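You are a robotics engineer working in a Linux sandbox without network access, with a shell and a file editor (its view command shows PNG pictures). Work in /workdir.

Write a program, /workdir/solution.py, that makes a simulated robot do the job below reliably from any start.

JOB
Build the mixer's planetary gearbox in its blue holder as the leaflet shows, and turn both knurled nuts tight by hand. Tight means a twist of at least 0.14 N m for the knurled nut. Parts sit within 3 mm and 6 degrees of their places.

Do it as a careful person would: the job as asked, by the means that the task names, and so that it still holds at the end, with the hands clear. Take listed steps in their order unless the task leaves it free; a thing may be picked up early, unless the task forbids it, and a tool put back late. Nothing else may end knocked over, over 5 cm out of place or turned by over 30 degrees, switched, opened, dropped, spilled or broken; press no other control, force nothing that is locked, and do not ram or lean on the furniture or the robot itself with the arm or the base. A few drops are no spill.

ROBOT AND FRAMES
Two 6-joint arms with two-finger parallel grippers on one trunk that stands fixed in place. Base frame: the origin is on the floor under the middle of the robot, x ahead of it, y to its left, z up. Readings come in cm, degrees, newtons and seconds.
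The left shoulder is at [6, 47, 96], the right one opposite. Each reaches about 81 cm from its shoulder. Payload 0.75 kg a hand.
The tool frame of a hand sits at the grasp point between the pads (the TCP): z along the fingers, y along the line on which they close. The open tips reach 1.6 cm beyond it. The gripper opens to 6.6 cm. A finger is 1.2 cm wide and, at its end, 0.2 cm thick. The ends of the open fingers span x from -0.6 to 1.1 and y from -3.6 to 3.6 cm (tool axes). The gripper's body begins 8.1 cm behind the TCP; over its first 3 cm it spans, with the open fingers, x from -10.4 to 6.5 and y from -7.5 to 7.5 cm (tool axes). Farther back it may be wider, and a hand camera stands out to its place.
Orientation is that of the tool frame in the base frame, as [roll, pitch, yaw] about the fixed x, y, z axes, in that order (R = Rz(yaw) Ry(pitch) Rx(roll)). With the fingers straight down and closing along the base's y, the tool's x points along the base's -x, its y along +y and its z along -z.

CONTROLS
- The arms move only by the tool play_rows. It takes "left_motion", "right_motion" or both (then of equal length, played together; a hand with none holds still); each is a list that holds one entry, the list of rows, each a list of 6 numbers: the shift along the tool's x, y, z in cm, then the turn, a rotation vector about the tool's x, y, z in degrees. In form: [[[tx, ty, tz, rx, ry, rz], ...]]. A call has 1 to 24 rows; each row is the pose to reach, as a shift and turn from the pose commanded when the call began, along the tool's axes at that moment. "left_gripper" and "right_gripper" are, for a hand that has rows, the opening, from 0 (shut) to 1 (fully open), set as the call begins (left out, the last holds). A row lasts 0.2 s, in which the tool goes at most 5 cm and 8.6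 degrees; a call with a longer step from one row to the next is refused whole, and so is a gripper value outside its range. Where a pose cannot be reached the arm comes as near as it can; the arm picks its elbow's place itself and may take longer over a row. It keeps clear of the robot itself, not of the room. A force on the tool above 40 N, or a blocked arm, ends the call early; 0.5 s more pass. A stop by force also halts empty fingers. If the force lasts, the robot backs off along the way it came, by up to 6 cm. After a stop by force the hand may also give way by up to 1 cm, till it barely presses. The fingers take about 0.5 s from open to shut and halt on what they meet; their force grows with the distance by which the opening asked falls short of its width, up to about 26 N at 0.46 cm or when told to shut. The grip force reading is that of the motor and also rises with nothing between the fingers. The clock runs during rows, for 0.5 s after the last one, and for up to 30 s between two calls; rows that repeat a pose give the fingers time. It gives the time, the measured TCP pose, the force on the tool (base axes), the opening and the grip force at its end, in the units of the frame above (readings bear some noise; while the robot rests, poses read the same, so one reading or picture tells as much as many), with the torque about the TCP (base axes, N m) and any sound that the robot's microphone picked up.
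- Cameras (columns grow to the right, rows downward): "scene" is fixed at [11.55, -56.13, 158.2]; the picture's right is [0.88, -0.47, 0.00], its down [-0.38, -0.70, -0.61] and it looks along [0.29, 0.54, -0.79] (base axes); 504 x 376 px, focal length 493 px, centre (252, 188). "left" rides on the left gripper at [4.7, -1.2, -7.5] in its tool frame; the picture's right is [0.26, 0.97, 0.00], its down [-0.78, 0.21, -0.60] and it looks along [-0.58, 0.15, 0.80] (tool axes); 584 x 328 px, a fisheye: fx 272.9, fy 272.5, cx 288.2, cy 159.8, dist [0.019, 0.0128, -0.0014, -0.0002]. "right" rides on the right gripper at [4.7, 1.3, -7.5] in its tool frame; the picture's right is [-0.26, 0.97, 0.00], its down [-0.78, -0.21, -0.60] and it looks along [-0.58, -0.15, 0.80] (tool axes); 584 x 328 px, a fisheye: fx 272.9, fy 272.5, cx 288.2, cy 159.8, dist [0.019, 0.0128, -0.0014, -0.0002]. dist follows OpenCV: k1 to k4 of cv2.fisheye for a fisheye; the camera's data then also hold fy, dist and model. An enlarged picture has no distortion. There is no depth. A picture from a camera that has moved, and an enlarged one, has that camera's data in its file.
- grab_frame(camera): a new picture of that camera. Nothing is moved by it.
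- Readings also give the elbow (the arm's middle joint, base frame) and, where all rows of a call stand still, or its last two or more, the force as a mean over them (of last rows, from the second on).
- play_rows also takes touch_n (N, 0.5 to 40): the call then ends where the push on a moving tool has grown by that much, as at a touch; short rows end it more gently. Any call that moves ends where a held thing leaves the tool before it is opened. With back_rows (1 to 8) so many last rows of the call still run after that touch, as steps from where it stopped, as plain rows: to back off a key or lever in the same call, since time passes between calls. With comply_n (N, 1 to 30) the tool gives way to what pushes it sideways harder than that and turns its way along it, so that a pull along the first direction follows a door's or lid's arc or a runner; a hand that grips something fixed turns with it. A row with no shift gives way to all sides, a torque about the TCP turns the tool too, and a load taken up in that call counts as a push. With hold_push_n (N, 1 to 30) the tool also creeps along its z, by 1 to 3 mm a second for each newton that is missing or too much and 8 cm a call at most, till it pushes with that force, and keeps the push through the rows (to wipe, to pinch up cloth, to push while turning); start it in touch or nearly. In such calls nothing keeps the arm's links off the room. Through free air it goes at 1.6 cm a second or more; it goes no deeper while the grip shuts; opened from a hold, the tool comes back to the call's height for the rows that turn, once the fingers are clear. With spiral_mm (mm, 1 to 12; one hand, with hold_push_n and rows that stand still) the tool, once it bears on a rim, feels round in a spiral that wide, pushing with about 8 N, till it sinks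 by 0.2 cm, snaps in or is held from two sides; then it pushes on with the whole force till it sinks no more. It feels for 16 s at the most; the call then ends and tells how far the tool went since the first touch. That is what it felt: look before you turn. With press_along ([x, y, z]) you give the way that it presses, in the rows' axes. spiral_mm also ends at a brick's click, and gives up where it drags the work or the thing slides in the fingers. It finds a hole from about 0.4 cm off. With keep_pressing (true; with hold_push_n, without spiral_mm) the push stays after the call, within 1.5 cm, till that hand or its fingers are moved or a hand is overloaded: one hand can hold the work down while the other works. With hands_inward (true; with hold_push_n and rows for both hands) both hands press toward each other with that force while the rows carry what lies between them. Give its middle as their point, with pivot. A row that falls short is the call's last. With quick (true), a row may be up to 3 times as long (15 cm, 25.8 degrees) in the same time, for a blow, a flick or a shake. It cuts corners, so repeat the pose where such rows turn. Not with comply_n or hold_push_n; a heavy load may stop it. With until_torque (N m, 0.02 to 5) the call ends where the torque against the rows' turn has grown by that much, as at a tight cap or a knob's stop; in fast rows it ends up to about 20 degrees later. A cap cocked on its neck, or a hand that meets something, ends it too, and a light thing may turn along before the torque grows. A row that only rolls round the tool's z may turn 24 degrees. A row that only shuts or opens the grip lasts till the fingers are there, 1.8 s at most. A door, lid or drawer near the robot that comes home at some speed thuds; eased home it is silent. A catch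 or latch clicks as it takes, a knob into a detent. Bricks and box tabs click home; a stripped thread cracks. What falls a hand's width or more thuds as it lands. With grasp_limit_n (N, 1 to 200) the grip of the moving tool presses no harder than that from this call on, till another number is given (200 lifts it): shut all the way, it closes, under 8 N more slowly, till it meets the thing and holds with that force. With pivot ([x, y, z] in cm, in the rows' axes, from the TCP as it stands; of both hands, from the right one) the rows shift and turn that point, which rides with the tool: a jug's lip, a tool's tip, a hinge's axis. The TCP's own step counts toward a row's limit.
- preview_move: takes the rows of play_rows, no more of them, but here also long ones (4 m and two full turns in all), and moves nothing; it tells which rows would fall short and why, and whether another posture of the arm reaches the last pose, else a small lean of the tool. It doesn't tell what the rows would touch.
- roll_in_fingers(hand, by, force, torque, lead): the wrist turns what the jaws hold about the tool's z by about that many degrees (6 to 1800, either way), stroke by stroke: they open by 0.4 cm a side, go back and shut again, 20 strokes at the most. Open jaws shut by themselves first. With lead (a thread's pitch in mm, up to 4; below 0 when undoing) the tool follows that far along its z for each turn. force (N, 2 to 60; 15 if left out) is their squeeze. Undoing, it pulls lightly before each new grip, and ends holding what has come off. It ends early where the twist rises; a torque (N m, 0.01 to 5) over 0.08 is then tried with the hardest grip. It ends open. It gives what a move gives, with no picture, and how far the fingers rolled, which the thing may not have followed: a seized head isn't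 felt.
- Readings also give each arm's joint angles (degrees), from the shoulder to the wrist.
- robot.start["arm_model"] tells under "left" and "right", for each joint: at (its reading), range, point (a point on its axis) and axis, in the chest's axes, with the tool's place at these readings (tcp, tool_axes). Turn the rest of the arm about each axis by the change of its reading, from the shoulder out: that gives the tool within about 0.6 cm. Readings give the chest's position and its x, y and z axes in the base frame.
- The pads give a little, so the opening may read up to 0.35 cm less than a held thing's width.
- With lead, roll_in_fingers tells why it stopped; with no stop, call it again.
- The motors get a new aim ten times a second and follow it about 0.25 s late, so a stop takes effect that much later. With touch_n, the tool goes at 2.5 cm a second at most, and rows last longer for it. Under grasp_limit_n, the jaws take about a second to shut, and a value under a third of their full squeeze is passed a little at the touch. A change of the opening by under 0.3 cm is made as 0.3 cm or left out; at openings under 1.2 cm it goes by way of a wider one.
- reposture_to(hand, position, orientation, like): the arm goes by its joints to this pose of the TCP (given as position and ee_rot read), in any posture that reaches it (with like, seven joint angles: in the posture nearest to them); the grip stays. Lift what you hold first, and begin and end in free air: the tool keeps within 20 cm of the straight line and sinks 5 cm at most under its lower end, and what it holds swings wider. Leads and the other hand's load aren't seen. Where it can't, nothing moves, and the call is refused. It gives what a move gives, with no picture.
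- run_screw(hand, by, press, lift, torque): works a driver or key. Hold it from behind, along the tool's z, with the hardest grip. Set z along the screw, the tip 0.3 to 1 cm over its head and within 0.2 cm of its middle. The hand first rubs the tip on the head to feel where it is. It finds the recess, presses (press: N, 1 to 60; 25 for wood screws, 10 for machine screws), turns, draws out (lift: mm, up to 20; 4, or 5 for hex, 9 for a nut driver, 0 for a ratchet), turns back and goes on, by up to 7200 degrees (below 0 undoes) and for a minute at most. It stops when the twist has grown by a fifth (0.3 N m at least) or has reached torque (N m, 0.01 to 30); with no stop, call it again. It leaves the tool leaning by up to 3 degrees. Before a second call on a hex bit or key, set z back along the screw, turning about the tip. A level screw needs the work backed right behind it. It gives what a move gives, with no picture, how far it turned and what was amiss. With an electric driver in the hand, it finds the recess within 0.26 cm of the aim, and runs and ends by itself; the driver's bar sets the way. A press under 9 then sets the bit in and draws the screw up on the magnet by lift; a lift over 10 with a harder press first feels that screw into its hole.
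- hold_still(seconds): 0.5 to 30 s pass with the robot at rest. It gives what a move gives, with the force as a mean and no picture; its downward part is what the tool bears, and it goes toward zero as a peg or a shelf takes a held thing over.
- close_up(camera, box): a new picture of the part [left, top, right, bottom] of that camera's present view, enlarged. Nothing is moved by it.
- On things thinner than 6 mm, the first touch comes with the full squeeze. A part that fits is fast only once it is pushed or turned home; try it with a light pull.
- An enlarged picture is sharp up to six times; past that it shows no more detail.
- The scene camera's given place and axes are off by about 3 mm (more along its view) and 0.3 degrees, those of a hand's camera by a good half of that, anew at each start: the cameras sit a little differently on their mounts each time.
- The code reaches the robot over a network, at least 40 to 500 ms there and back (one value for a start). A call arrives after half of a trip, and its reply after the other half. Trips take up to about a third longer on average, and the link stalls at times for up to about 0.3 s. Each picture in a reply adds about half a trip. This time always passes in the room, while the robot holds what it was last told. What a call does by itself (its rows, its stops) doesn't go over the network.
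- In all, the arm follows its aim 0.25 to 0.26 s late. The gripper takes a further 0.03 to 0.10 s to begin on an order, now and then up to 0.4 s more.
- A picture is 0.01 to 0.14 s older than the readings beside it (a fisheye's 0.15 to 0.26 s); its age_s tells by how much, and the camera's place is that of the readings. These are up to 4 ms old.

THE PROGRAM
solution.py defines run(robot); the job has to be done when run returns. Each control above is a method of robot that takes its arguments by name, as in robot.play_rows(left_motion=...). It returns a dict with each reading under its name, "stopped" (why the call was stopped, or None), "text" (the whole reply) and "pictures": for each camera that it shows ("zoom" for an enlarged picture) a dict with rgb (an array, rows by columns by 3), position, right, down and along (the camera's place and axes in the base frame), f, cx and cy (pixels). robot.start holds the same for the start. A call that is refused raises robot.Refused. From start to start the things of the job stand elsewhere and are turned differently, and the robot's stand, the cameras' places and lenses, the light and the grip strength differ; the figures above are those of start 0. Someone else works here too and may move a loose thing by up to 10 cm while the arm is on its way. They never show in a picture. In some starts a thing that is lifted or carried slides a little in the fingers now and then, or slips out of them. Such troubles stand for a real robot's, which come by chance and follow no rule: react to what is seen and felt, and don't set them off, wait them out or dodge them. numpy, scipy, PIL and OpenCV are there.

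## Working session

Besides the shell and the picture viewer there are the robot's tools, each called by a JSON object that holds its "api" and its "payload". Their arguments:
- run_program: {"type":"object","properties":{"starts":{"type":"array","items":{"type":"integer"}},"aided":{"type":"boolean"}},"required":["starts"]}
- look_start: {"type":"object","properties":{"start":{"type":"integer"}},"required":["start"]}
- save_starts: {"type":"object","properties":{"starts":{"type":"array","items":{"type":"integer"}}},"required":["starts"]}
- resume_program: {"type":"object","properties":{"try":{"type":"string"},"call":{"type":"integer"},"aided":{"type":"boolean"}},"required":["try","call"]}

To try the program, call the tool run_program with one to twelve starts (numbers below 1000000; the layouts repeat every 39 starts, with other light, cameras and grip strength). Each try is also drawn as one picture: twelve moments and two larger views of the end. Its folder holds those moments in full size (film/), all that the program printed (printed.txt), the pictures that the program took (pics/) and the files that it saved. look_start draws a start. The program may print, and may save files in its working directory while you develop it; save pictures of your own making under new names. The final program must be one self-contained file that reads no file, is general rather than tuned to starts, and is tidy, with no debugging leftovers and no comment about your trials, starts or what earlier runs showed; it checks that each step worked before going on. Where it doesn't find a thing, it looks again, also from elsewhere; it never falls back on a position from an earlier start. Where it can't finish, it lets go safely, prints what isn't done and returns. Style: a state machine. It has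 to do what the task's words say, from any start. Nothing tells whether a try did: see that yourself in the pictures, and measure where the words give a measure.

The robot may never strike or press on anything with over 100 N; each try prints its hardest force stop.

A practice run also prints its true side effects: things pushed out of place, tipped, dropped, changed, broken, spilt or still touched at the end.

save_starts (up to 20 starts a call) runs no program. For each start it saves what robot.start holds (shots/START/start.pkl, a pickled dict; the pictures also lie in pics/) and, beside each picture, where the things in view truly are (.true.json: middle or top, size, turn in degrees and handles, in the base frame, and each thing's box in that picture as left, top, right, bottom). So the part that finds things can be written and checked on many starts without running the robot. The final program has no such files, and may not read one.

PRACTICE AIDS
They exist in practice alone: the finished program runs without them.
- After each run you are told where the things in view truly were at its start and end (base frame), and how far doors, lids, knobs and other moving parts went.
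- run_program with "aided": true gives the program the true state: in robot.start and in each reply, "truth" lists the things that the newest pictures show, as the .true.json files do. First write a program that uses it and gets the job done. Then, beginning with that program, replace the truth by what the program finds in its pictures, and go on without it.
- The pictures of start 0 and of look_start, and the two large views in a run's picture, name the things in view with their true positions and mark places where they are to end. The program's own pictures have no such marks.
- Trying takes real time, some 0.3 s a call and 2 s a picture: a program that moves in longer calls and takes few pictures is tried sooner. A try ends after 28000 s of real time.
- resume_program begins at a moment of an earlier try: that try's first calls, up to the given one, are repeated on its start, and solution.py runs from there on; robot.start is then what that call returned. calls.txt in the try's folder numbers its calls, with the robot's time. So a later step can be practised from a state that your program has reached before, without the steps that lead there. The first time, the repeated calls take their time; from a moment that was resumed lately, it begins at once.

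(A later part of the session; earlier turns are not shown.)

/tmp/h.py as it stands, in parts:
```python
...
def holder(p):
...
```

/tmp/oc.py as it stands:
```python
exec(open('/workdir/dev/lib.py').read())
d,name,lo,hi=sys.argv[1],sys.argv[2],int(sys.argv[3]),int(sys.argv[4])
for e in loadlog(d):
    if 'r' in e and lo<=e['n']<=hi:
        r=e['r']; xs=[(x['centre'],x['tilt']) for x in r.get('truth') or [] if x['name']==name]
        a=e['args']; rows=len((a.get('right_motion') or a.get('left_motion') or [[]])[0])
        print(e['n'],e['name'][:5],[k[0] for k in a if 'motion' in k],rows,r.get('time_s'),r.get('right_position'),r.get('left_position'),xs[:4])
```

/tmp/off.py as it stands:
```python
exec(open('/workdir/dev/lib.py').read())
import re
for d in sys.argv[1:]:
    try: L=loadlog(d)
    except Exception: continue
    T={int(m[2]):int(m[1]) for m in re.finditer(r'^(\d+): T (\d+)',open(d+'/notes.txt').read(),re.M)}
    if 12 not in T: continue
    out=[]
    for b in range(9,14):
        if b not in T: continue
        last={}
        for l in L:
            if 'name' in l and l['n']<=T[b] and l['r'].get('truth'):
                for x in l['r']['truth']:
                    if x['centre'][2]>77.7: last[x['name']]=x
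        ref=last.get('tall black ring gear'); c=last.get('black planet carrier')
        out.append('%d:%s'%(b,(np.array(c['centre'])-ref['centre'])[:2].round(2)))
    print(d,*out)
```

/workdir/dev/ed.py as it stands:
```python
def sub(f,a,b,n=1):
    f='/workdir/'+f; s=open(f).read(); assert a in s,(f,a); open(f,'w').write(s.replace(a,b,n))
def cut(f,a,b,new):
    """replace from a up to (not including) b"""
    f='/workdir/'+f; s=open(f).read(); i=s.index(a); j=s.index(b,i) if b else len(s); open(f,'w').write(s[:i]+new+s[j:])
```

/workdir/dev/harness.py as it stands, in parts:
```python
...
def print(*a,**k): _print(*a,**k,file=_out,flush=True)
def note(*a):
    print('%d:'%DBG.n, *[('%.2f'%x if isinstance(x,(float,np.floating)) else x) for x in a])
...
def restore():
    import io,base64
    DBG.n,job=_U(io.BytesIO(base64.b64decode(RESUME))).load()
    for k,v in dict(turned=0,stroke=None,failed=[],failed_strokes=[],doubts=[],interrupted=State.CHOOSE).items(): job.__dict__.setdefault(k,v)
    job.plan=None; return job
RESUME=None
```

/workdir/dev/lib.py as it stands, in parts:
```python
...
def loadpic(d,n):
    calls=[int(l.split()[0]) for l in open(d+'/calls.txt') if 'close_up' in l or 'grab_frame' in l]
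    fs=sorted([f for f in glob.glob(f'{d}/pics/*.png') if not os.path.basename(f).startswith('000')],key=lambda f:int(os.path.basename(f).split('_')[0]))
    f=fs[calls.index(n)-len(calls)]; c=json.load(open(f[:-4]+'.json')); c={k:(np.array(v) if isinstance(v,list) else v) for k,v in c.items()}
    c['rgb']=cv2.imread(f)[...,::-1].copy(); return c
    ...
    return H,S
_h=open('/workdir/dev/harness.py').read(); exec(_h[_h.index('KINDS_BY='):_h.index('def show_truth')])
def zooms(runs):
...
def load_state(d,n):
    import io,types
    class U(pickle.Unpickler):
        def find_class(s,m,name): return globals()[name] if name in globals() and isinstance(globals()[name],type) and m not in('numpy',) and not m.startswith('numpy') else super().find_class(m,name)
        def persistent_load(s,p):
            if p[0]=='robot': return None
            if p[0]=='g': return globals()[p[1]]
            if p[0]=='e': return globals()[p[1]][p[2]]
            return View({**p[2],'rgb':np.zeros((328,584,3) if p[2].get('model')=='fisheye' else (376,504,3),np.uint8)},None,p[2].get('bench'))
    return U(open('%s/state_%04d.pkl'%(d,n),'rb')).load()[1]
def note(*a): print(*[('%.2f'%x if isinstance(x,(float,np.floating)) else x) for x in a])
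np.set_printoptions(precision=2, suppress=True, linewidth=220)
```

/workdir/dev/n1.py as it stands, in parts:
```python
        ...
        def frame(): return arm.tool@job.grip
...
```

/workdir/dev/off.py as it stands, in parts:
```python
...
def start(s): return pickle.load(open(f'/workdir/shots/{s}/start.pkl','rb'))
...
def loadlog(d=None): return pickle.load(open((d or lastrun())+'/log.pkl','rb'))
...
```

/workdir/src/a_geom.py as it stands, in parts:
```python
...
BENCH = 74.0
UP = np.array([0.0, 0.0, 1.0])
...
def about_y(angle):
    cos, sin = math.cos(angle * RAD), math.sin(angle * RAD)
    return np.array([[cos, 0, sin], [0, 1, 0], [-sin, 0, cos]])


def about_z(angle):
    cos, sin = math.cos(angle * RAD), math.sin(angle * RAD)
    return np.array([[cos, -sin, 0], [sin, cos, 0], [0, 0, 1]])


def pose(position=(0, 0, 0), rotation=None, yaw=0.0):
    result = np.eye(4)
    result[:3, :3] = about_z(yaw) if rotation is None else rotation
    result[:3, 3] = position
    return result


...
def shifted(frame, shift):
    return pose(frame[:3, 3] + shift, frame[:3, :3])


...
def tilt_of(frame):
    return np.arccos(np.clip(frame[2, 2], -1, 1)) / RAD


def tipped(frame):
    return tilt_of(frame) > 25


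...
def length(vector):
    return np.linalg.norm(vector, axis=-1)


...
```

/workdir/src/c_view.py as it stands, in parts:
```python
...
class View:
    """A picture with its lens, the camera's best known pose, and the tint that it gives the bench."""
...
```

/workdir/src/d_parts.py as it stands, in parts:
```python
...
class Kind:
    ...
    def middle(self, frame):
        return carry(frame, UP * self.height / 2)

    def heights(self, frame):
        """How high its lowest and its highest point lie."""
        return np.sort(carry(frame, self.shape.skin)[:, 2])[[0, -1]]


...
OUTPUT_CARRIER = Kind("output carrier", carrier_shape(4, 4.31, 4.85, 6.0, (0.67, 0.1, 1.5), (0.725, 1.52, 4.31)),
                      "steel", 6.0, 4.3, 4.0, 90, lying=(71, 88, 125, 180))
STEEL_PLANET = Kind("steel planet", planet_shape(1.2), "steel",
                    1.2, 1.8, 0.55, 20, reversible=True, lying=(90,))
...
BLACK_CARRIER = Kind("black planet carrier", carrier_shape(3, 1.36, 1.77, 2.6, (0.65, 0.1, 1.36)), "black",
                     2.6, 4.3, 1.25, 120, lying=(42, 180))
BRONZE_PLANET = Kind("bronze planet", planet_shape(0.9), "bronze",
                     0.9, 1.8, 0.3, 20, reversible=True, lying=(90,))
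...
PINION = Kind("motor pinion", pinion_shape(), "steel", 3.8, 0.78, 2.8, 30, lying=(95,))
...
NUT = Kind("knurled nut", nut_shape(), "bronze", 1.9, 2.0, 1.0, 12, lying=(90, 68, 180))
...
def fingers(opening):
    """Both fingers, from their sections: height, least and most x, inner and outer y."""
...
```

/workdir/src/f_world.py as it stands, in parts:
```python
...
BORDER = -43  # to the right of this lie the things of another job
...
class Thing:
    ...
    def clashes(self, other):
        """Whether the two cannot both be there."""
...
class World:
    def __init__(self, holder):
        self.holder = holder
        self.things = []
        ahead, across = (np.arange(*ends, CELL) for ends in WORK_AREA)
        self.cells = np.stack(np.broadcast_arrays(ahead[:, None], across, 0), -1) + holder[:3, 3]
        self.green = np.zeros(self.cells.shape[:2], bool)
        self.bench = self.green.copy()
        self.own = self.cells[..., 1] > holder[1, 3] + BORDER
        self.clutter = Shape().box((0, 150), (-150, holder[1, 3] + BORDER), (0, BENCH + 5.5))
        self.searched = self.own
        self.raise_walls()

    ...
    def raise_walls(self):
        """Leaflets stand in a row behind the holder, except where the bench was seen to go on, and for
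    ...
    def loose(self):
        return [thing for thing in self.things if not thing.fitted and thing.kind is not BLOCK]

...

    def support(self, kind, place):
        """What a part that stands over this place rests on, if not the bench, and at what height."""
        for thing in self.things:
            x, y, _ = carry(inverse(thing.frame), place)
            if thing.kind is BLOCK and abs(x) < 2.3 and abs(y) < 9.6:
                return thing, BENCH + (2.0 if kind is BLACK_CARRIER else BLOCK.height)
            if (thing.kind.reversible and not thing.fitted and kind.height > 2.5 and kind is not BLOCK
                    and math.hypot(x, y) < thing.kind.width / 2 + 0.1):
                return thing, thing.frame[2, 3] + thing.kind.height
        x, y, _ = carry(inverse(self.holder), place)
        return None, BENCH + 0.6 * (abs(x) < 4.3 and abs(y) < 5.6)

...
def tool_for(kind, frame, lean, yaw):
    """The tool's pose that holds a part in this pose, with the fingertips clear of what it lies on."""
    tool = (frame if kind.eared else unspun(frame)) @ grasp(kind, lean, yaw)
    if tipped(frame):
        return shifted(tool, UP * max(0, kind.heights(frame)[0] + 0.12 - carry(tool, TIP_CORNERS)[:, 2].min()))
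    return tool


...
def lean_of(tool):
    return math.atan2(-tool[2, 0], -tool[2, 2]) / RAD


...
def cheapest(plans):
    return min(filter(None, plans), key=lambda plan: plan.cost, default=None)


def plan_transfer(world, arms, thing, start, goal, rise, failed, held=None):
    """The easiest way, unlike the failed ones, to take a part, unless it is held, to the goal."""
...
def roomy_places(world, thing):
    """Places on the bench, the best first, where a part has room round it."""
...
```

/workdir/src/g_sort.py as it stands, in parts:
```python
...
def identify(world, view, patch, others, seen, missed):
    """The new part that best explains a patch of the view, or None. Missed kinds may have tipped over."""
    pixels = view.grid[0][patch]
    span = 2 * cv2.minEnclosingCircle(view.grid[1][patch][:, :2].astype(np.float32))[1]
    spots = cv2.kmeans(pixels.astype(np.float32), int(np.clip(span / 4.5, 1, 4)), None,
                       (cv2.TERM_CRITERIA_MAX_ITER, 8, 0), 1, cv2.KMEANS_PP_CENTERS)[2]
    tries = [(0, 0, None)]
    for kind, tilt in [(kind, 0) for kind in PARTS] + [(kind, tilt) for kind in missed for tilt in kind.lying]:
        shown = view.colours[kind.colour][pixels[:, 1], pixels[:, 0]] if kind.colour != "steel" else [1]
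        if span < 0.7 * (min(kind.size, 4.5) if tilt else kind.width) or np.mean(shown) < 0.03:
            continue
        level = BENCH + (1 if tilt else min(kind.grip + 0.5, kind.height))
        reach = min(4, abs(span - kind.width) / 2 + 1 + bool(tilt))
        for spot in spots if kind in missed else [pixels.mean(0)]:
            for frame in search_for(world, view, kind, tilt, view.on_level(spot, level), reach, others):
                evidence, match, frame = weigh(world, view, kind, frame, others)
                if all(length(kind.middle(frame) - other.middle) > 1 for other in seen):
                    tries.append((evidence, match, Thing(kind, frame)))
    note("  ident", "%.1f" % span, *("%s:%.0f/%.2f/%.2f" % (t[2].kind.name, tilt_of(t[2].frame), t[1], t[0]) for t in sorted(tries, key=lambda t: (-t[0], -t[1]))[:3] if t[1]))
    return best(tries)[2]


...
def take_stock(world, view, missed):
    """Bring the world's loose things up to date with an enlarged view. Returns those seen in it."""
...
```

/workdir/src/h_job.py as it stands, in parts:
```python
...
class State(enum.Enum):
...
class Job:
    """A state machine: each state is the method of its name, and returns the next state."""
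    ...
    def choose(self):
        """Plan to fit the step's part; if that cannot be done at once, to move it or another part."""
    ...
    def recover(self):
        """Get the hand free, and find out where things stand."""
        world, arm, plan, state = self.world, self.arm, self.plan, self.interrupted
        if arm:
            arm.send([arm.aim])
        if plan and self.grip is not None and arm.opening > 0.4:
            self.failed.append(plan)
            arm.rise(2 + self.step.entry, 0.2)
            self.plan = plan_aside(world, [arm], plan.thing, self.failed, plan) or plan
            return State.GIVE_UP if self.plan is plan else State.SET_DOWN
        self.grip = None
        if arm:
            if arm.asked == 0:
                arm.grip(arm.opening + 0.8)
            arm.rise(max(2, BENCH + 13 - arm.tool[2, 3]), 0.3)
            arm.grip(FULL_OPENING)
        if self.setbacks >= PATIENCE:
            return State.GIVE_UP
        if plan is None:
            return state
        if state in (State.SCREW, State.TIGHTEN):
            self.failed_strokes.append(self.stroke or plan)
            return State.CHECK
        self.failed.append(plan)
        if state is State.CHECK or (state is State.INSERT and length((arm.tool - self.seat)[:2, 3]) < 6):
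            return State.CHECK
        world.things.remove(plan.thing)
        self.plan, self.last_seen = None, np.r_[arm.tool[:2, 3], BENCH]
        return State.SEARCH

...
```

```bash
cd /workdir; cat > /tmp/p.py <<'E'
exec(open('dev/ed.py').read())
A,C,D,F,G,H=('src/%s.py'%n for n in 'a_geom c_view d_parts f_world g_sort h_job'.split())
sub(G,'''                if all(length(kind.middle(frame) - other.middle) > 1 for other in seen):
''','''                ours = kind in missed or frame[1, 3] > world.holder[1, 3] + BORDER
                if ours and all(length(kind.middle(frame) - other.middle) > 1 for other in seen):
''')
sub('dev/harness.py','''    job.plan=None; return job
''','''    job.plan=None; upgrade(job); return job
def upgrade(job):
    o=job.world
    if not hasattr(o,'own'):
        w=job.world=World(o.holder); w.things=o.things; k=o.green.shape[1]; w.green[:,-k:]=o.green; w.bench[:,-k:]=o.bench; w.raise_walls()
    return job
''')
sub('dev/lib.py','''    return U(open('%s/state_%04d.pkl'%(d,n),'rb')).load()[1]
''','''    return upgrade(U(open('%s/state_%04d.pkl'%(d,n),'rb')).load()[1])
exec(_h[_h.index('def upgrade'):_h.index('RESUME=None')])
def zoom_at(d,n,L=None):
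    L=L or loadlog(d); l=[l for l in L if l.get('view')==n][-1]; v=View(loadpic(d,n),l['frame'],l['meta']['bench'])
    f=[l for l in L if l.get('fit')==n]
    if f: v.blockers=[(fingers(s),fr,g) for s,fr,g in f[0]['others'] if isinstance(s,float)]
    return v
''')
E
python3 /tmp/p.py; cat > /tmp/id.py <<'E'
exec(open('/workdir/dev/lib.py').read())
import time
d='runs/048_start92'; L=loadlog(d)
for n in (248,259,335,215,330):
    j=load_state(d,187); w=j.world; w.things=[t for t in w.things if t.kind is not OUTPUT_CARRIER]
    t0=time.time(); s=take_stock(w,zoom_at(d,n,L),[OUTPUT_CARRIER]); print(n,[(t.kind.name,t.middle,round(tilt_of(t.frame))) for t in s],'%.1f s'%(time.time()-t0))
    if n==259:
        t0=time.time(); j.failed=[]; j.setbacks=0; j.choose(); p=j.plan; print(p.thing.kind.name,p.arm.name,p.lean,p.pick_yaw,p.place_yaw,p.cost,p.fits,p.goal[:3,3],tilt_of(p.goal),time.time()-t0)
        print(lean_of(tool_for(p.thing.kind,p.thing.frame,p.lean,p.pick_yaw)),lean_of(tool_for(p.thing.kind,p.goal,p.lean,p.place_yaw)))
d='runs/048_start46'; L=loadlog(d)
for n in (130,139,292,400,444,66):
    j=load_state(d,140); w=j.world; w.things=[t for t in w.things if not tipped(t.frame)]
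    t0=time.time(); s=take_stock(w,zoom_at(d,n,L),[STEEL_PLANET]); print(n,[(t.kind.name,t.middle,round(tilt_of(t.frame))) for t in s],'%.1f s'%(time.time()-t0))
E
python3 /tmp/id.py
```

```text
   stands 0.06 0.76
   stands 0.07 0.77
   stands 0.07 0.77
   stands 0.07 0.77
  ident 5.8 output carrier:178/0.78/2.18 output carrier:178/0.78/2.16 output carrier:178/0.77/2.15
248 [('output carrier', array([ 41.12, -26.15,  77.01]), 178)] 4.8 s
   stands 0.00 0.97
   stands 0.00 0.97
   stands 0.00 0.97
  ident 4.6 output carrier:179/0.83/2.27 output carrier:179/0.83/2.26 output carrier:179/0.82/2.22
259 [('output carrier', array([ 41.31, -26.04,  75.88]), 179)] 4.5 s
output carrier right -135 200 180 6.011174808702458 False [ 39.14 -21.14  76.15] 90.0 5.244249105453491
44.91893980925812 -45.0
   stands 0.62 0.79
  ident 5.8 output carrier:74/0.49/0.00 output carrier:125/0.28/0.00 output carrier:176/0.25/0.00
  ident 2.2 bronze planet:0/0.86/0.92 steel planet:0/0.89/0.00 motor pinion:1/0.45/0.00
  ident 0.9 motor pinion:0/0.20/0.00
  ident 0.9
335 [('bronze planet', array([36.77,  9.99, 73.93]), 0)] 5.7 s
  ident 9.6 steel planet:0/0.77/0.76 output carrier:68/0.32/0.00 output carrier:124/0.29/0.00
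  ident 9.6 output carrier:68/0.32/0.00 output carrier:124/0.30/0.00 motor pinion:1/0.27/0.00
  ident 1.2
215 [('steel planet', array([30.93,  8.01, 74.59]), 0)] 15.3 s
  ident 15.1 steel planet:0/0.80/0.82 output carrier:84/0.49/0.00 output carrier:74/0.33/0.00
  ident 15.1 output carrier:83/0.46/0.00 output carrier:74/0.34/0.00 output carrier:87/0.23/0.00
330 [('steel planet', array([30.76,  8.13, 74.23]), 0)] 25.6 s
  ident 5.2 output carrier:0/0.78/2.23 steel planet:91/0.48/0.00 steel planet:0/0.30/0.00
   stands 0.00 0.57
  ident 2.9 steel planet:96/0.58/0.00 steel planet:95/0.49/0.00 end cover:0/0.14/0.00
   stands 0.74 0.84
  ident 2.2 steel planet:96/0.91/0.00 steel planet:97/0.75/0.00 steel planet:91/0.49/0.00
  ident 0.9 motor pinion:0/0.30/0.00
130 [('output carrier', array([40.83,  6.43, 77.03]), 0)] 5.3 s
  ident 8.6 short bronze ring gear:1/0.80/2.25 tall black ring gear:1/0.65/0.00 steel planet:100/0.44/0.00
   stands 0.37 0.66
   stands 0.95 0.71
  ident 5.8 steel planet:90/0.65/0.00 steel planet:91/0.56/0.00 steel planet:91/0.42/0.00
  ident 1.5 motor pinion:0/0.38/0.00 steel planet:90/0.37/0.00 steel planet:92/0.31/0.00
   stands 0.37 0.66
  ident 1.5 steel planet:90/0.65/0.00 steel planet:91/0.48/0.00 steel planet:90/0.42/0.00
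  ident 1.5 steel planet:90/0.60/0.00 steel planet:92/0.46/0.00 steel planet:90/0.34/0.00
139 [('short bronze ring gear', array([46.41, 28.22, 74.78]), 1)] 6.2 s
  ident 2.2 steel planet:0/0.80/0.74 motor pinion:0/0.49/0.00 steel planet:97/0.33/0.00
  ident 2.4 steel planet:1/0.72/0.59 steel planet:94/0.33/0.00 motor pinion:0/0.30/0.00
  ident 1.9 steel planet:1/0.86/0.00 steel planet:92/0.35/0.00 steel planet:96/0.31/0.00
292 [('steel planet', array([ 40.96, -17.71,  74.22]), 0), ('steel planet', array([ 35.71, -19.63,  74.18]), 1)] 2.2 s
  ident 6.6 steel planet:92/0.52/0.00 steel planet:86/0.34/0.00 steel planet:0/0.25/0.00
  ident 5.2 black planet carrier:0/0.79/0.00 steel planet:97/0.55/0.00 output carrier:1/0.39/0.00
  ident 3.1 knurled nut:0/0.63/0.66 bronze planet:0/0.59/0.19 steel planet:0/0.53/0.00
  ident 2.4 steel planet:0/0.88/0.95 motor pinion:0/0.51/0.00 steel planet:92/0.35/0.00
  ident 2.8 steel planet:90/0.64/0.00 steel planet:91/0.22/0.00 steel planet:90/0.22/0.00
  ident 1.0 motor pinion:0/0.75/0.77
   stands 0.92 0.68
  ident 1.3 steel planet:90/0.57/0.00 steel planet:90/0.56/0.00 steel planet:89/0.43/0.00
  ident 1.3 bronze planet:0/0.61/0.24 steel planet:89/0.38/0.00 motor pinion:0/0.26/0.00
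  ident 1.3 steel planet:89/0.38/0.00 motor pinion:0/0.26/0.00
   stands 0.92 0.68
  ident 1.9 steel planet:90/0.57/0.00 steel planet:90/0.56/0.00 steel planet:88/0.40/0.00
400 [('knurled nut', array([ 44.34, -20.63,  74.28]), 0), ('steel planet', array([ 41.06, -17.74,  74.07]), 0), ('motor pinion', array([ 43.66, -12.82,  75.12]), 0), ('bronze planet', array([ 44.84, -20.95,  73.31]), 0)] 10.9 s
  ident 2.5 knurled nut:0/0.73/0.99 steel planet:0/0.40/0.00 steel planet:88/0.38/0.00
  ident 2.1 steel planet:0/0.77/0.74 steel planet:94/0.34/0.00 steel planet:89/0.32/0.00
  ident 2.0 motor pinion:0/0.80/1.04 bronze planet:0/0.82/0.00 steel planet:94/0.33/0.00
  ident 2.0 steel planet:92/0.44/0.00 knurled nut:0/0.26/0.00 steel planet:90/0.22/0.00
  ident 2.0 steel planet:0/0.83/0.00 steel planet:92/0.47/0.00 steel planet:93/0.43/0.00
444 [('knurled nut', array([ 44.26, -20.23,  74.61]), 0), ('steel planet', array([ 41.05, -17.49,  74.51]), 0), ('motor pinion', array([ 43.54, -12.64,  75.8 ]), 0)] 3.5 s
  ident 2.3 knurled nut:0/0.72/0.85 bronze planet:0/0.43/0.00 steel planet:0/0.42/0.00
  ident 2.2 bronze planet:0/0.85/0.90 steel planet:0/0.88/0.00 motor pinion:0/0.43/0.00
  ident 2.2 bronze planet:0/0.84/0.82 steel planet:0/0.81/0.00 steel planet:91/0.45/0.00
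  ident 1.5 motor pinion:0/0.72/0.52 steel planet:90/0.45/0.00 steel planet:0/0.35/0.00
  ident 0.9 motor pinion:0/0.23/0.00
66 [('knurled nut', array([50.2 , -8.4 , 74.85]), 0), ('bronze planet', array([44.69, -8.63, 74.07]), 0), ('bronze planet', array([40.79, -5.24, 74.04]), 0), ('motor pinion', array([ 43.44, -12.82,  75.77]), 0)] 5.4 s
```

```bash
cd /workdir; sed -i 's/other.middle) > 1 for other in seen/other.middle) > 1.5 for other in seen/' src/g_sort.py; U=3 R=048_start92:187 ./mk harness n0 t1
```

```text
(no output)
```

{"api": "resume_program", "payload": {"try": "048_start92", "call": 187, "aided": true}}

```text
start 92: the program ran to its end; ended at 600 s after 108 calls; force stops 0; side effects: none; picture: runs/049_start92/film.png
truly, at the start (base frame, cm): gearbox housing middle [35.0, 19.8, 77.8], turned -162.0 degrees; large ball bearing middle [51.6, 12.6, 74.4], turned 12.0 degrees; output carrier middle [32.4, -22.0, 77.0], turned 159.0 degrees; black planet carrier middle [49.1, -9.4, 77.3], turned -91.0 degrees; motor pinion middle [35.8, -9.8, 76.6], turned 53.0 degrees; steel planet gear middle [30.6, 7.6, 74.6], turned -95.0 degrees; steel planet gear middle [32.1, 0.3, 74.6], turned -178.0 degrees; steel planet gear middle [37.6, -15.0, 74.6], turned 61.0 degrees; steel planet gear middle [29.6, -8.8, 74.6], turned -96.0 degrees; bronze planet gear middle [36.7, 9.6, 74.5], turned -128.0 degrees; bronze planet gear middle [32.0, 12.8, 74.5], turned 13.0 degrees; bronze planet gear middle [36.3, -2.1, 74.5], turned -120.0 degrees; tall black ring gear middle [37.8, 34.1, 75.0], turned -86.0 degrees; short bronze ring gear middle [47.4, 27.4, 74.7], turned 26.0 degrees; gearbox end cover middle [51.7, 42.1, 74.8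], turned -41.0 degrees; small ball bearing middle [35.7, -9.3, 74.4], turned -89.0 degrees
truly, at the end (base frame, cm): gearbox housing middle [45.1, 10.5, 80.2], turned 91.0 degrees; large ball bearing middle [45.1, 10.5, 78.5], turned -85.0 degrees; output carrier middle [45.1, 10.5, 77.8], turned -23.0 degrees; motor pinion middle [35.8, -9.8, 76.6], turned 53.0 degrees; steel planet gear middle [30.6, 7.6, 74.6], turned -95.0 degrees; steel planet gear middle [32.1, 0.3, 74.6], turned -178.0 degrees; steel planet gear middle [37.6, -15.0, 74.6], turned 61.0 degrees; steel planet gear middle [29.6, -8.8, 74.6], turned -96.0 degrees; bronze planet gear middle [36.7, 9.6, 74.5], turned -128.0 degrees; bronze planet gear middle [32.0, 12.8, 74.5], turned 13.0 degrees; bronze planet gear middle [36.3, -2.1, 74.5], turned -120.0 degrees; tall black ring gear middle [37.8, 34.1, 75.0], turned -86.0 degrees; short bronze ring gear middle [47.4, 27.4, 74.7], turned 26.0 degrees; gearbox end cover middle [51.7, 42.1, 74.8], turned -41.0 degrees; small ball bearing middle [35.7, -9.3, 74.4], turned -89.0 degrees; knurled nut middle [41.3, -4.2, 74.9], turned 79.0 degrees
built 3 []
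real 365 s, cpu 53 s, calls 295
```

```bash
cd /workdir; grep -av "ident\|stands\|gearbox 0\|turned\|block\|lacking" runs/049_start92/notes.txt | cut -c1-220; python3 /tmp/oc.py runs/049_start92 "output carrier" 186 295 | awk '{k=$NF; if(k!=p) print; p=k}' | cut -c1-140 | head -30; U=3 R=048_start95:214 ./mk harness n0 t1
```

```text
187: == output carrier right -35 0 250 1.68  [ 32.91 -21.73  77.  ] 0.00
190: locate output carrier 0.04 [ 1.64 -0.77  0.87  0.04 -0.09  2.25]
pick: the output carrier is not where it was
199: == output carrier right -135 270 180 6.51 ASIDE [ 41.35 -26.05  76.93] 178.99
201: locate output carrier 0.77 [ -0.01  -0.14  -0.15  -0.17   0.69 -11.69]
204: locate output carrier 0.70 [-0.    0.1   0.03  0.25 -0.01  0.31]
209: opening 4.19 [-0.01 -0.11 -0.03  0.44  0.35 -0.72]
212: grip 0.65 [ 0.01  0.33 -0.02 -0.23  0.2   0.16]
216: grip 0.66 [-0.   -0.    0.    0.07 -0.03  0.03]
228: set down 1.23/2 1.16/2 0.89/2 0.86/2 0.74/1 0.50/2 0.33/2 0.24/2 0.05/2 -0.00/4 -0.02/8
234: locate output carrier 0.12 [-0.84 -0.16 -0.1  -4.44  0.3   0.63]
set_down: the output carrier is not where it was
245: == output carrier right 40 0 60 2.63  [ 40.61 -22.64  75.61] 70.86
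248: locate output carrier 0.60 [-0.37  0.05 -0.21  0.17 -0.1   0.32]
251: locate output carrier 0.52 [-0.02  0.03  0.05  0.1   0.09 -0.17]
259: opening 4.19 [-0.03  0.05  0.05  0.53 -0.24 -1.07]
262: grip 0.59 [ 0.11  0.09 -0.02  0.76  0.21 -0.85]
264: grip 0.59 [-0.01  0.01 -0.    0.08  0.12  0.17]
264: seen [-0.06  0.14 -5.5   0.54 -0.11 -0.3 ] over entry 1.30
270: grip 0.60 [ 0.01  0.01 -0.01  0.02 -0.01 -0.11]
270: seen [ 0.03 -0.   -4.64  0.7   0.   -0.33] over entry 0.44
288: down 0.44/0.03/0 0.20/0.02/-1 0.24/0.06/1 0.22/0.14/1 -0.15/0.12/1 -0.19/0.04/1 -0.48/0.07/1 -0.99/0.04/1 -1.22/0.03/1 -1.61/0.07/1 -2.16/0.05/1 -2.69/0.07/1 -3.18/0.03/1 -3.58/0.02/1 -3.83/0.05/3 -3.83/0.09/4 -3.83
290: grip 0.55 [ 0.01  0.02 -0.01  0.07 -0.05  0.01]
290: seen [ 0.08  0.1  -0.35  2.24 -1.32  0.37] over entry -3.85
295: placed 0.70 [ 0.03 -0.02  0.03  0.63 -0.48 -0.95]
   TRUTH [45.1, 10.5, 77.8] [74.8, 80.8] tilt 0 seat z 74.80 
295: T 3 365
188 play_ ['l'] 21 375.0 [29.18, -47.87, 104.48] [30.37, 46.92, 104.33] [([32.4, -22.0, 77.0], 0)]
189 play_ ['r'] 18 379.5 [33.3, -22.34, 83.82] [30.25, 46.98, 104.31] [([38.9, -25.5, 77.0], 179)]
190 close [] 0 None None None [([40.8, -26.4, 77.0], 180)]
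213 play_ ['r'] 24 442.6 [48.75, -24.74, 95.75] [30.08, 47.07, 104.34] [([48.6, -24.9, 95.2], 128)]
214 play_ ['r'] 24 448.2 [42.25, -22.08, 81.69] [30.08, 47.08, 104.35] [([41.1, -23.2, 80.6], 88)]
215 play_ ['r'] 2 449.4 [41.91, -22.45, 80.2] [30.08, 47.08, 104.35] [([40.7, -23.6, 79.1], 89)]
216 close [] 0 None None None [([40.7, -23.7, 79.1], 90)]
218 play_ ['r'] 2 453.0 [42.09, -22.57, 78.46] [30.08, 47.08, 104.35] [([40.9, -23.9, 77.4], 89)]
223 play_ ['r'] 2 459.4 [42.19, -22.6, 77.7] [30.07, 47.08, 104.35] [([41.0, -23.9, 76.6], 90)]
228 play_ ['r'] 2 465.7 [42.32, -22.53, 77.19] [30.07, 47.08, 104.36] [([41.1, -23.8, 76.1], 89)]
229 play_ ['r'] 1 466.8 [42.33, -22.52, 77.19] [30.07, 47.08, 104.36] [([41.1, -23.8, 76.1], 90)]
230 play_ ['r'] 1 468.0 [42.4, -22.35, 77.26] [30.07, 47.08, 104.36] [([40.0, -22.9, 75.6], 71)]
260 play_ ['r'] 8 550.8 [42.58, -22.76, 77.73] [30.07, 47.08, 104.38] [([40.0, -22.8, 76.5], 72)]
263 play_ ['r'] 24 559.4 [44.72, 10.47, 85.66] [30.07, 47.08, 104.38] [([45.1, 10.4, 83.2], 1)]
274 play_ ['r'] 2 572.4 [44.56, 10.61, 84.26] [30.07, 47.08, 104.38] [([45.0, 10.5, 81.8], 2)]
280 play_ ['r'] 2 580.0 [44.66, 10.7, 82.26] [30.07, 47.08, 104.38] [([45.0, 10.5, 79.8], 3)]
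291 play_ ['r'] 1 593.2 [44.89, 10.52, 80.62] [30.07, 47.08, 104.38] [([45.1, 10.5, 77.8], 0)]
```

{"api": "resume_program", "payload": {"try": "048_start95", "call": 214, "aided": true}}

```text
start 95: the program ran to its end; ended at 826 s after 207 calls; force stops 0; side effects: none; picture: runs/050_start95/film.png
truly, at the start (base frame, cm): gearbox housing middle [31.5, 8.9, 77.8], turned -117.0 degrees; large ball bearing middle [44.5, 9.0, 74.4], turned 13.0 degrees; output carrier middle [31.9, -41.9, 77.0], turned 144.0 degrees; black planet carrier middle [49.6, -23.8, 77.3], turned -90.0 degrees; motor pinion middle [46.5, -0.2, 76.5], turned -164.0 degrees; steel planet gear middle [34.4, -15.2, 74.6], turned 60.0 degrees; steel planet gear middle [28.8, -9.2, 74.6], turned -56.0 degrees; steel planet gear middle [33.0, -26.3, 74.6], turned -111.0 degrees; steel planet gear middle [30.4, -20.6, 74.6], turned 33.0 degrees; bronze planet gear middle [37.1, -10.6, 74.5], turned -99.0 degrees; bronze planet gear middle [43.4, -18.7, 74.5], turned -179.0 degrees; bronze planet gear middle [44.3, -13.5, 74.5], turned -77.0 degrees; tall black ring gear middle [28.9, 23.7, 75.0], turned -57.0 degrees; short bronze ring gear middle [40.9, 20.1, 74.7], turned -81.0 degrees; gearbox end cover middle [62.2, 22.2, 74.8], turned 57.0 degrees; small ball bearing middle [35.4, -0.9, 74.4], turned 75.0 degrees
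truly, at the end (base frame, cm): gearbox housing middle [45.1, -4.5, 80.2], turned -90.0 degrees; large ball bearing middle [45.2, -4.5, 78.5], turned 84.0 degrees; output carrier middle [45.2, -4.5, 77.8], turned 153.0 degrees; black planet carrier middle [49.6, -23.8, 77.3], turned -90.0 degrees; motor pinion middle [40.5, -32.2, 75.9], turned -79.0 degrees; steel planet gear middle [34.4, -15.2, 74.6], turned 60.0 degrees; steel planet gear middle [28.8, -9.2, 74.6], turned -56.0 degrees; steel planet gear middle [33.0, -26.3, 74.6], turned -111.0 degrees; steel planet gear middle [30.4, -20.6, 74.6], turned 33.0 degrees; bronze planet gear middle [37.1, -10.6, 74.5], turned -99.0 degrees; bronze planet gear middle [43.4, -18.7, 74.5], turned -179.0 degrees; bronze planet gear middle [44.3, -13.5, 74.5], turned -77.0 degrees; tall black ring gear middle [28.9, 23.7, 75.0], turned -57.0 degrees; short bronze ring gear middle [40.9, 20.1, 74.7], turned -81.0 degrees; gearbox end cover middle [62.2, 22.2, 74.8], turned 57.0 degrees; small ball bearing middle [35.4, -0.9, 74.4], turned 75.0 degrees
built 3 []
real 618 s, cpu 170 s, calls 421
```

```bash
cd /workdir; grep -av "ident [0-9.]* [a-np-z]\|ident [0-9.]*$\|gearbox 0\|turned\|block\|/0.[0-3]./0.00 " runs/050_start95/notes.txt | cut -c1-180 | grep -av "lacking" | head -60
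```

```text
214: == output carrier right -10 0 250 0.26  [ 32.22 -42.14  77.  ] 0.00
218: locate output carrier 0.03 [ 0.64 -1.98  0.66 -0.04 -0.01 -1.53]
pick: the output carrier is not where it was
276:   ident 6.3 output carrier:0/0.43/0.00 output carrier:133/0.42/0.00 output carrier:134/0.26/0.00
278:    stands 0.87 0.23
278:   ident 6.3 output carrier:175/0.44/0.00 output carrier:1/0.42/0.00 output carrier:175/0.32/0.00
285:    stands 0.46 0.45
285:    stands 0.04 0.63
285:   ident 8.5 output carrier:87/0.58/1.45 output carrier:69/0.46/0.59 output carrier:124/0.32/0.00
285:   ident 6.3 output carrier:0/0.70/0.00 output carrier:136/0.52/0.00 output carrier:177/0.47/0.00
285:   ident 3.1 output carrier:0/0.18/0.00
286:    stands 0.44 0.46
286:    stands 0.03 0.65
286:   ident 8.5 output carrier:89/0.58/1.51 output carrier:70/0.45/0.57 output carrier:127/0.33/0.00
287:   ident 4.6 output carrier:72/0.62/0.00 output carrier:90/0.57/0.00 output carrier:173/0.42/0.00
287: == output carrier right -15 220 300 0.49  [ 42.67 -52.99  77.  ] 0.00
289: locate output carrier 0.39 [ 0.3   0.16 -0.23  0.23 -0.28  3.67]
pick: the output carrier is not where it was
293: == output carrier right 55 340 90 4.96  [ 35.46 -53.04  76.12] 88.63
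296: locate output carrier 0.54 [-0.    0.25 -0.45  0.65 -3.63 -0.1 ]
299: locate output carrier 0.53 [-0.06  0.04 -0.02 -1.79 -2.98 -1.11]
317: opening 4.21 [ 0.09 -0.01 -0.   -0.29 -0.31 -0.29]
320: grip 0.59 [ 0.08  0.01 -0.04 -1.12 -1.69  0.15]
323: grip 0.42 [-0.04 -0.12 -0.05  0.65  0.19  1.17] SLID 0.58 [ 0.01  0.19 -0.02  2.98 -0.12  1.2 ]
323: seen [ 0.49 -0.1  -5.35 -2.1  -0.48 -0.69] over entry 1.15
331: grip 0.57 [-0.   -0.01  0.    0.01 -0.01 -0.18]
331: seen [ 0.16 -0.05 -4.99  0.66 -0.11 -0.68] over entry 0.79
350: down 0.79/0.17/0 0.49/0.06/1 0.20/0.19/-0 0.15/0.18/-1 0.17/0.08/-1 0.16/0.07/-0 -0.01/0.08/0 -0.21/0.11/-0 -0.58/0.15/1 -0.90/0.10/1 -1.09/0.10/2 -1.51/0.05/0 -1.83/0.01/0 -2
352: grip 0.40 [-0.02 -0.02  0.01  0.09  0.18  0.16]
insert: the output carrier is not in the fingers as it should be
357: grip 0.38 [-0.07 -0.08 -0.03  0.56  0.37  0.02] SLID 0.63 [ 0.03  0.33  0.    4.08 -0.45  0.01]
371: set down 1.19/2 1.01/2 0.93/2 0.86/2 0.56/2 0.48/1 0.30/3 0.31/1 -0.05/2 -0.04/2 -0.04/4 -0.03/4 -0.03/6
377: locate output carrier 0.68 [-0.02  0.    0.05  0.97 -0.32 -0.02]
377: == output carrier left -25 70 110 0.61  [38.09  8.73 77.  ] 0.00
381: locate output carrier 0.78 [-0.04 -0.11 -0.05  0.48  0.12 -0.14]
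384: locate output carrier 0.75 [-0.01 -0.08  0.07 -0.36  0.14  0.01]
392: opening 4.21 [ 0.07  0.02  0.01 -0.41 -0.42 -0.22]
395: grip 0.73 [ 0.04  0.01  0.01 -0.27 -0.57  0.03]
397: grip 0.76 [ 0.02  0.02 -0.    0.08 -0.25 -0.02]
397: seen [-0.04 -0.18 -5.47 -0.46  0.24  0.11] over entry 1.27
400: grip 0.76 [ 0.01  0.   -0.    0.04 -0.11 -0.01]
400: seen [ 0.01 -0.04 -4.69 -0.77 -0.03  0.11] over entry 0.49
414: down 0.49/0.04/0 0.50/0.04/2 0.26/0.06/1 -0.17/0.06/-0 -0.55/0.03/-0 -0.80/0.06/1 -1.24/0.10/-1 -1.66/0.05/0 -1.99/0.01/2 -2.57/0.07/-1 -2.89/0.04/2 -3.13/0.07/2 -3.52/0.01/2 
416: grip 0.81 [-0.01 -0.01  0.01 -0.15  0.02 -0.03]
416: seen [ 0.08 -0.07 -0.31 -2.03 -0.88  0.46] over entry -3.89
421: placed 0.84 [ 0.07  0.08  0.02  0.42 -0.11  1.44]
   TRUTH [45.2, -4.5, 77.8] [74.8, 80.8] tilt 0 seat z 74.80 
421: T 3 618
```

```bash
cd /workdir; cat > /tmp/p.py <<'E'
exec(open('dev/ed.py').read())
A,C,D,F,G,H=('src/%s.py'%n for n in 'a_geom c_view d_parts f_world g_sort h_job'.split())
sub(F,'''        self.things = []
''','''        self.things = []
        self.lost = []  # things that were not there when the hand came for them
''')
sub(F,'''    def support(self, kind, place):''','''    def foreign(self, thing, missed):
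        """Whether what looks like a part rather is one of the other job's things."""
        return thing.frame[1, 3] < self.holder[1, 3] + BORDER and (thing.kind not in missed or any(
            thing.clashes(other) and tipped(thing.frame) == tipped(other.frame) for other in self.lost))

    def support(self, kind, place):''')
sub(G,'''                ours = kind in missed or frame[1, 3] > world.holder[1, 3] + BORDER
                if ours and all(length(kind.middle(frame) - other.middle) > 1.5 for other in seen):
                    tries.append((evidence, match, Thing(kind, frame)))
''','''                thing = Thing(kind, frame)
                if not (world.foreign(thing, missed)
                        or any(length(thing.middle - other.middle) < 1.5 for other in seen)):
                    tries.append((evidence, match, thing))
''')
sub(H,'''        world.things.remove(plan.thing)
        self.plan, self.last_seen''','''        world.things.remove(plan.thing)
        world.lost.append(plan.thing)
        self.plan, self.last_seen''')
sub('dev/harness.py','''    return job
RESUME''','''    job.world.__dict__.setdefault('lost',[])
    return job
RESUME''')
E
python3 /tmp/p.py; cat > dev/t3.py <<'E'
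# lays parts on their side or upside down before the job goes on
TODO=None
_c3=Job.choose
def _sab(job):
    global TODO
    w=job.world
    if TODO is None:
        k=int(abs(job.robot.start['left_position'][0]*100))%4
        TODO=[[(NUT,90),(NUT,180),(PINION,90)],[(NUT,90),(STEEL_PLANET,90),(BLACK_CARRIER,45)],[(NUT,75),(PINION,90),(BRONZE_PLANET,90)],[(BLACK_CARRIER,45),(NUT,90),(NUT,180)]][k]
        note('SAB',[(a.name,b) for a,b in TODO]); job.tries=0
    if getattr(job,'victim',None) is not None:
        if job.victim in w.things: w.things.remove(job.victim); job.last_seen=np.r_[job.victim.middle[:2],BENCH]
        job.victim=None; job.setbacks=0; job.failed=[]; return State.SEARCH
    while TODO:
        kind,tilt=TODO.pop(0)
        ts=[t for t in w.loose() if t.kind is kind and tipped(t.frame)==(tilt>150)]
        plans=[]
        for t in ts[:1]:
            for place in itertools.islice(roomy_places(w,t),2):
                for yaw in range(0,360,60):
                    g=pose(rotation=about_z(yaw)@about_y(tilt)); g=shifted(g,place-kind.middle(g)*(1,1,0)-UP*kind.heights(g)[0])
                    plans.append(plan_transfer(w,job.arms,t,t.frame,g,5,[]))
        p=cheapest(plans); note('SAB',kind.name,tilt,p is not None)
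        if p: job.plan=p; job.victim=p.thing; return State.PICK
    return _c3(job)
Job.choose=_sab
E
./mk harness n0 t1 t3
```

```text
(no output)
```

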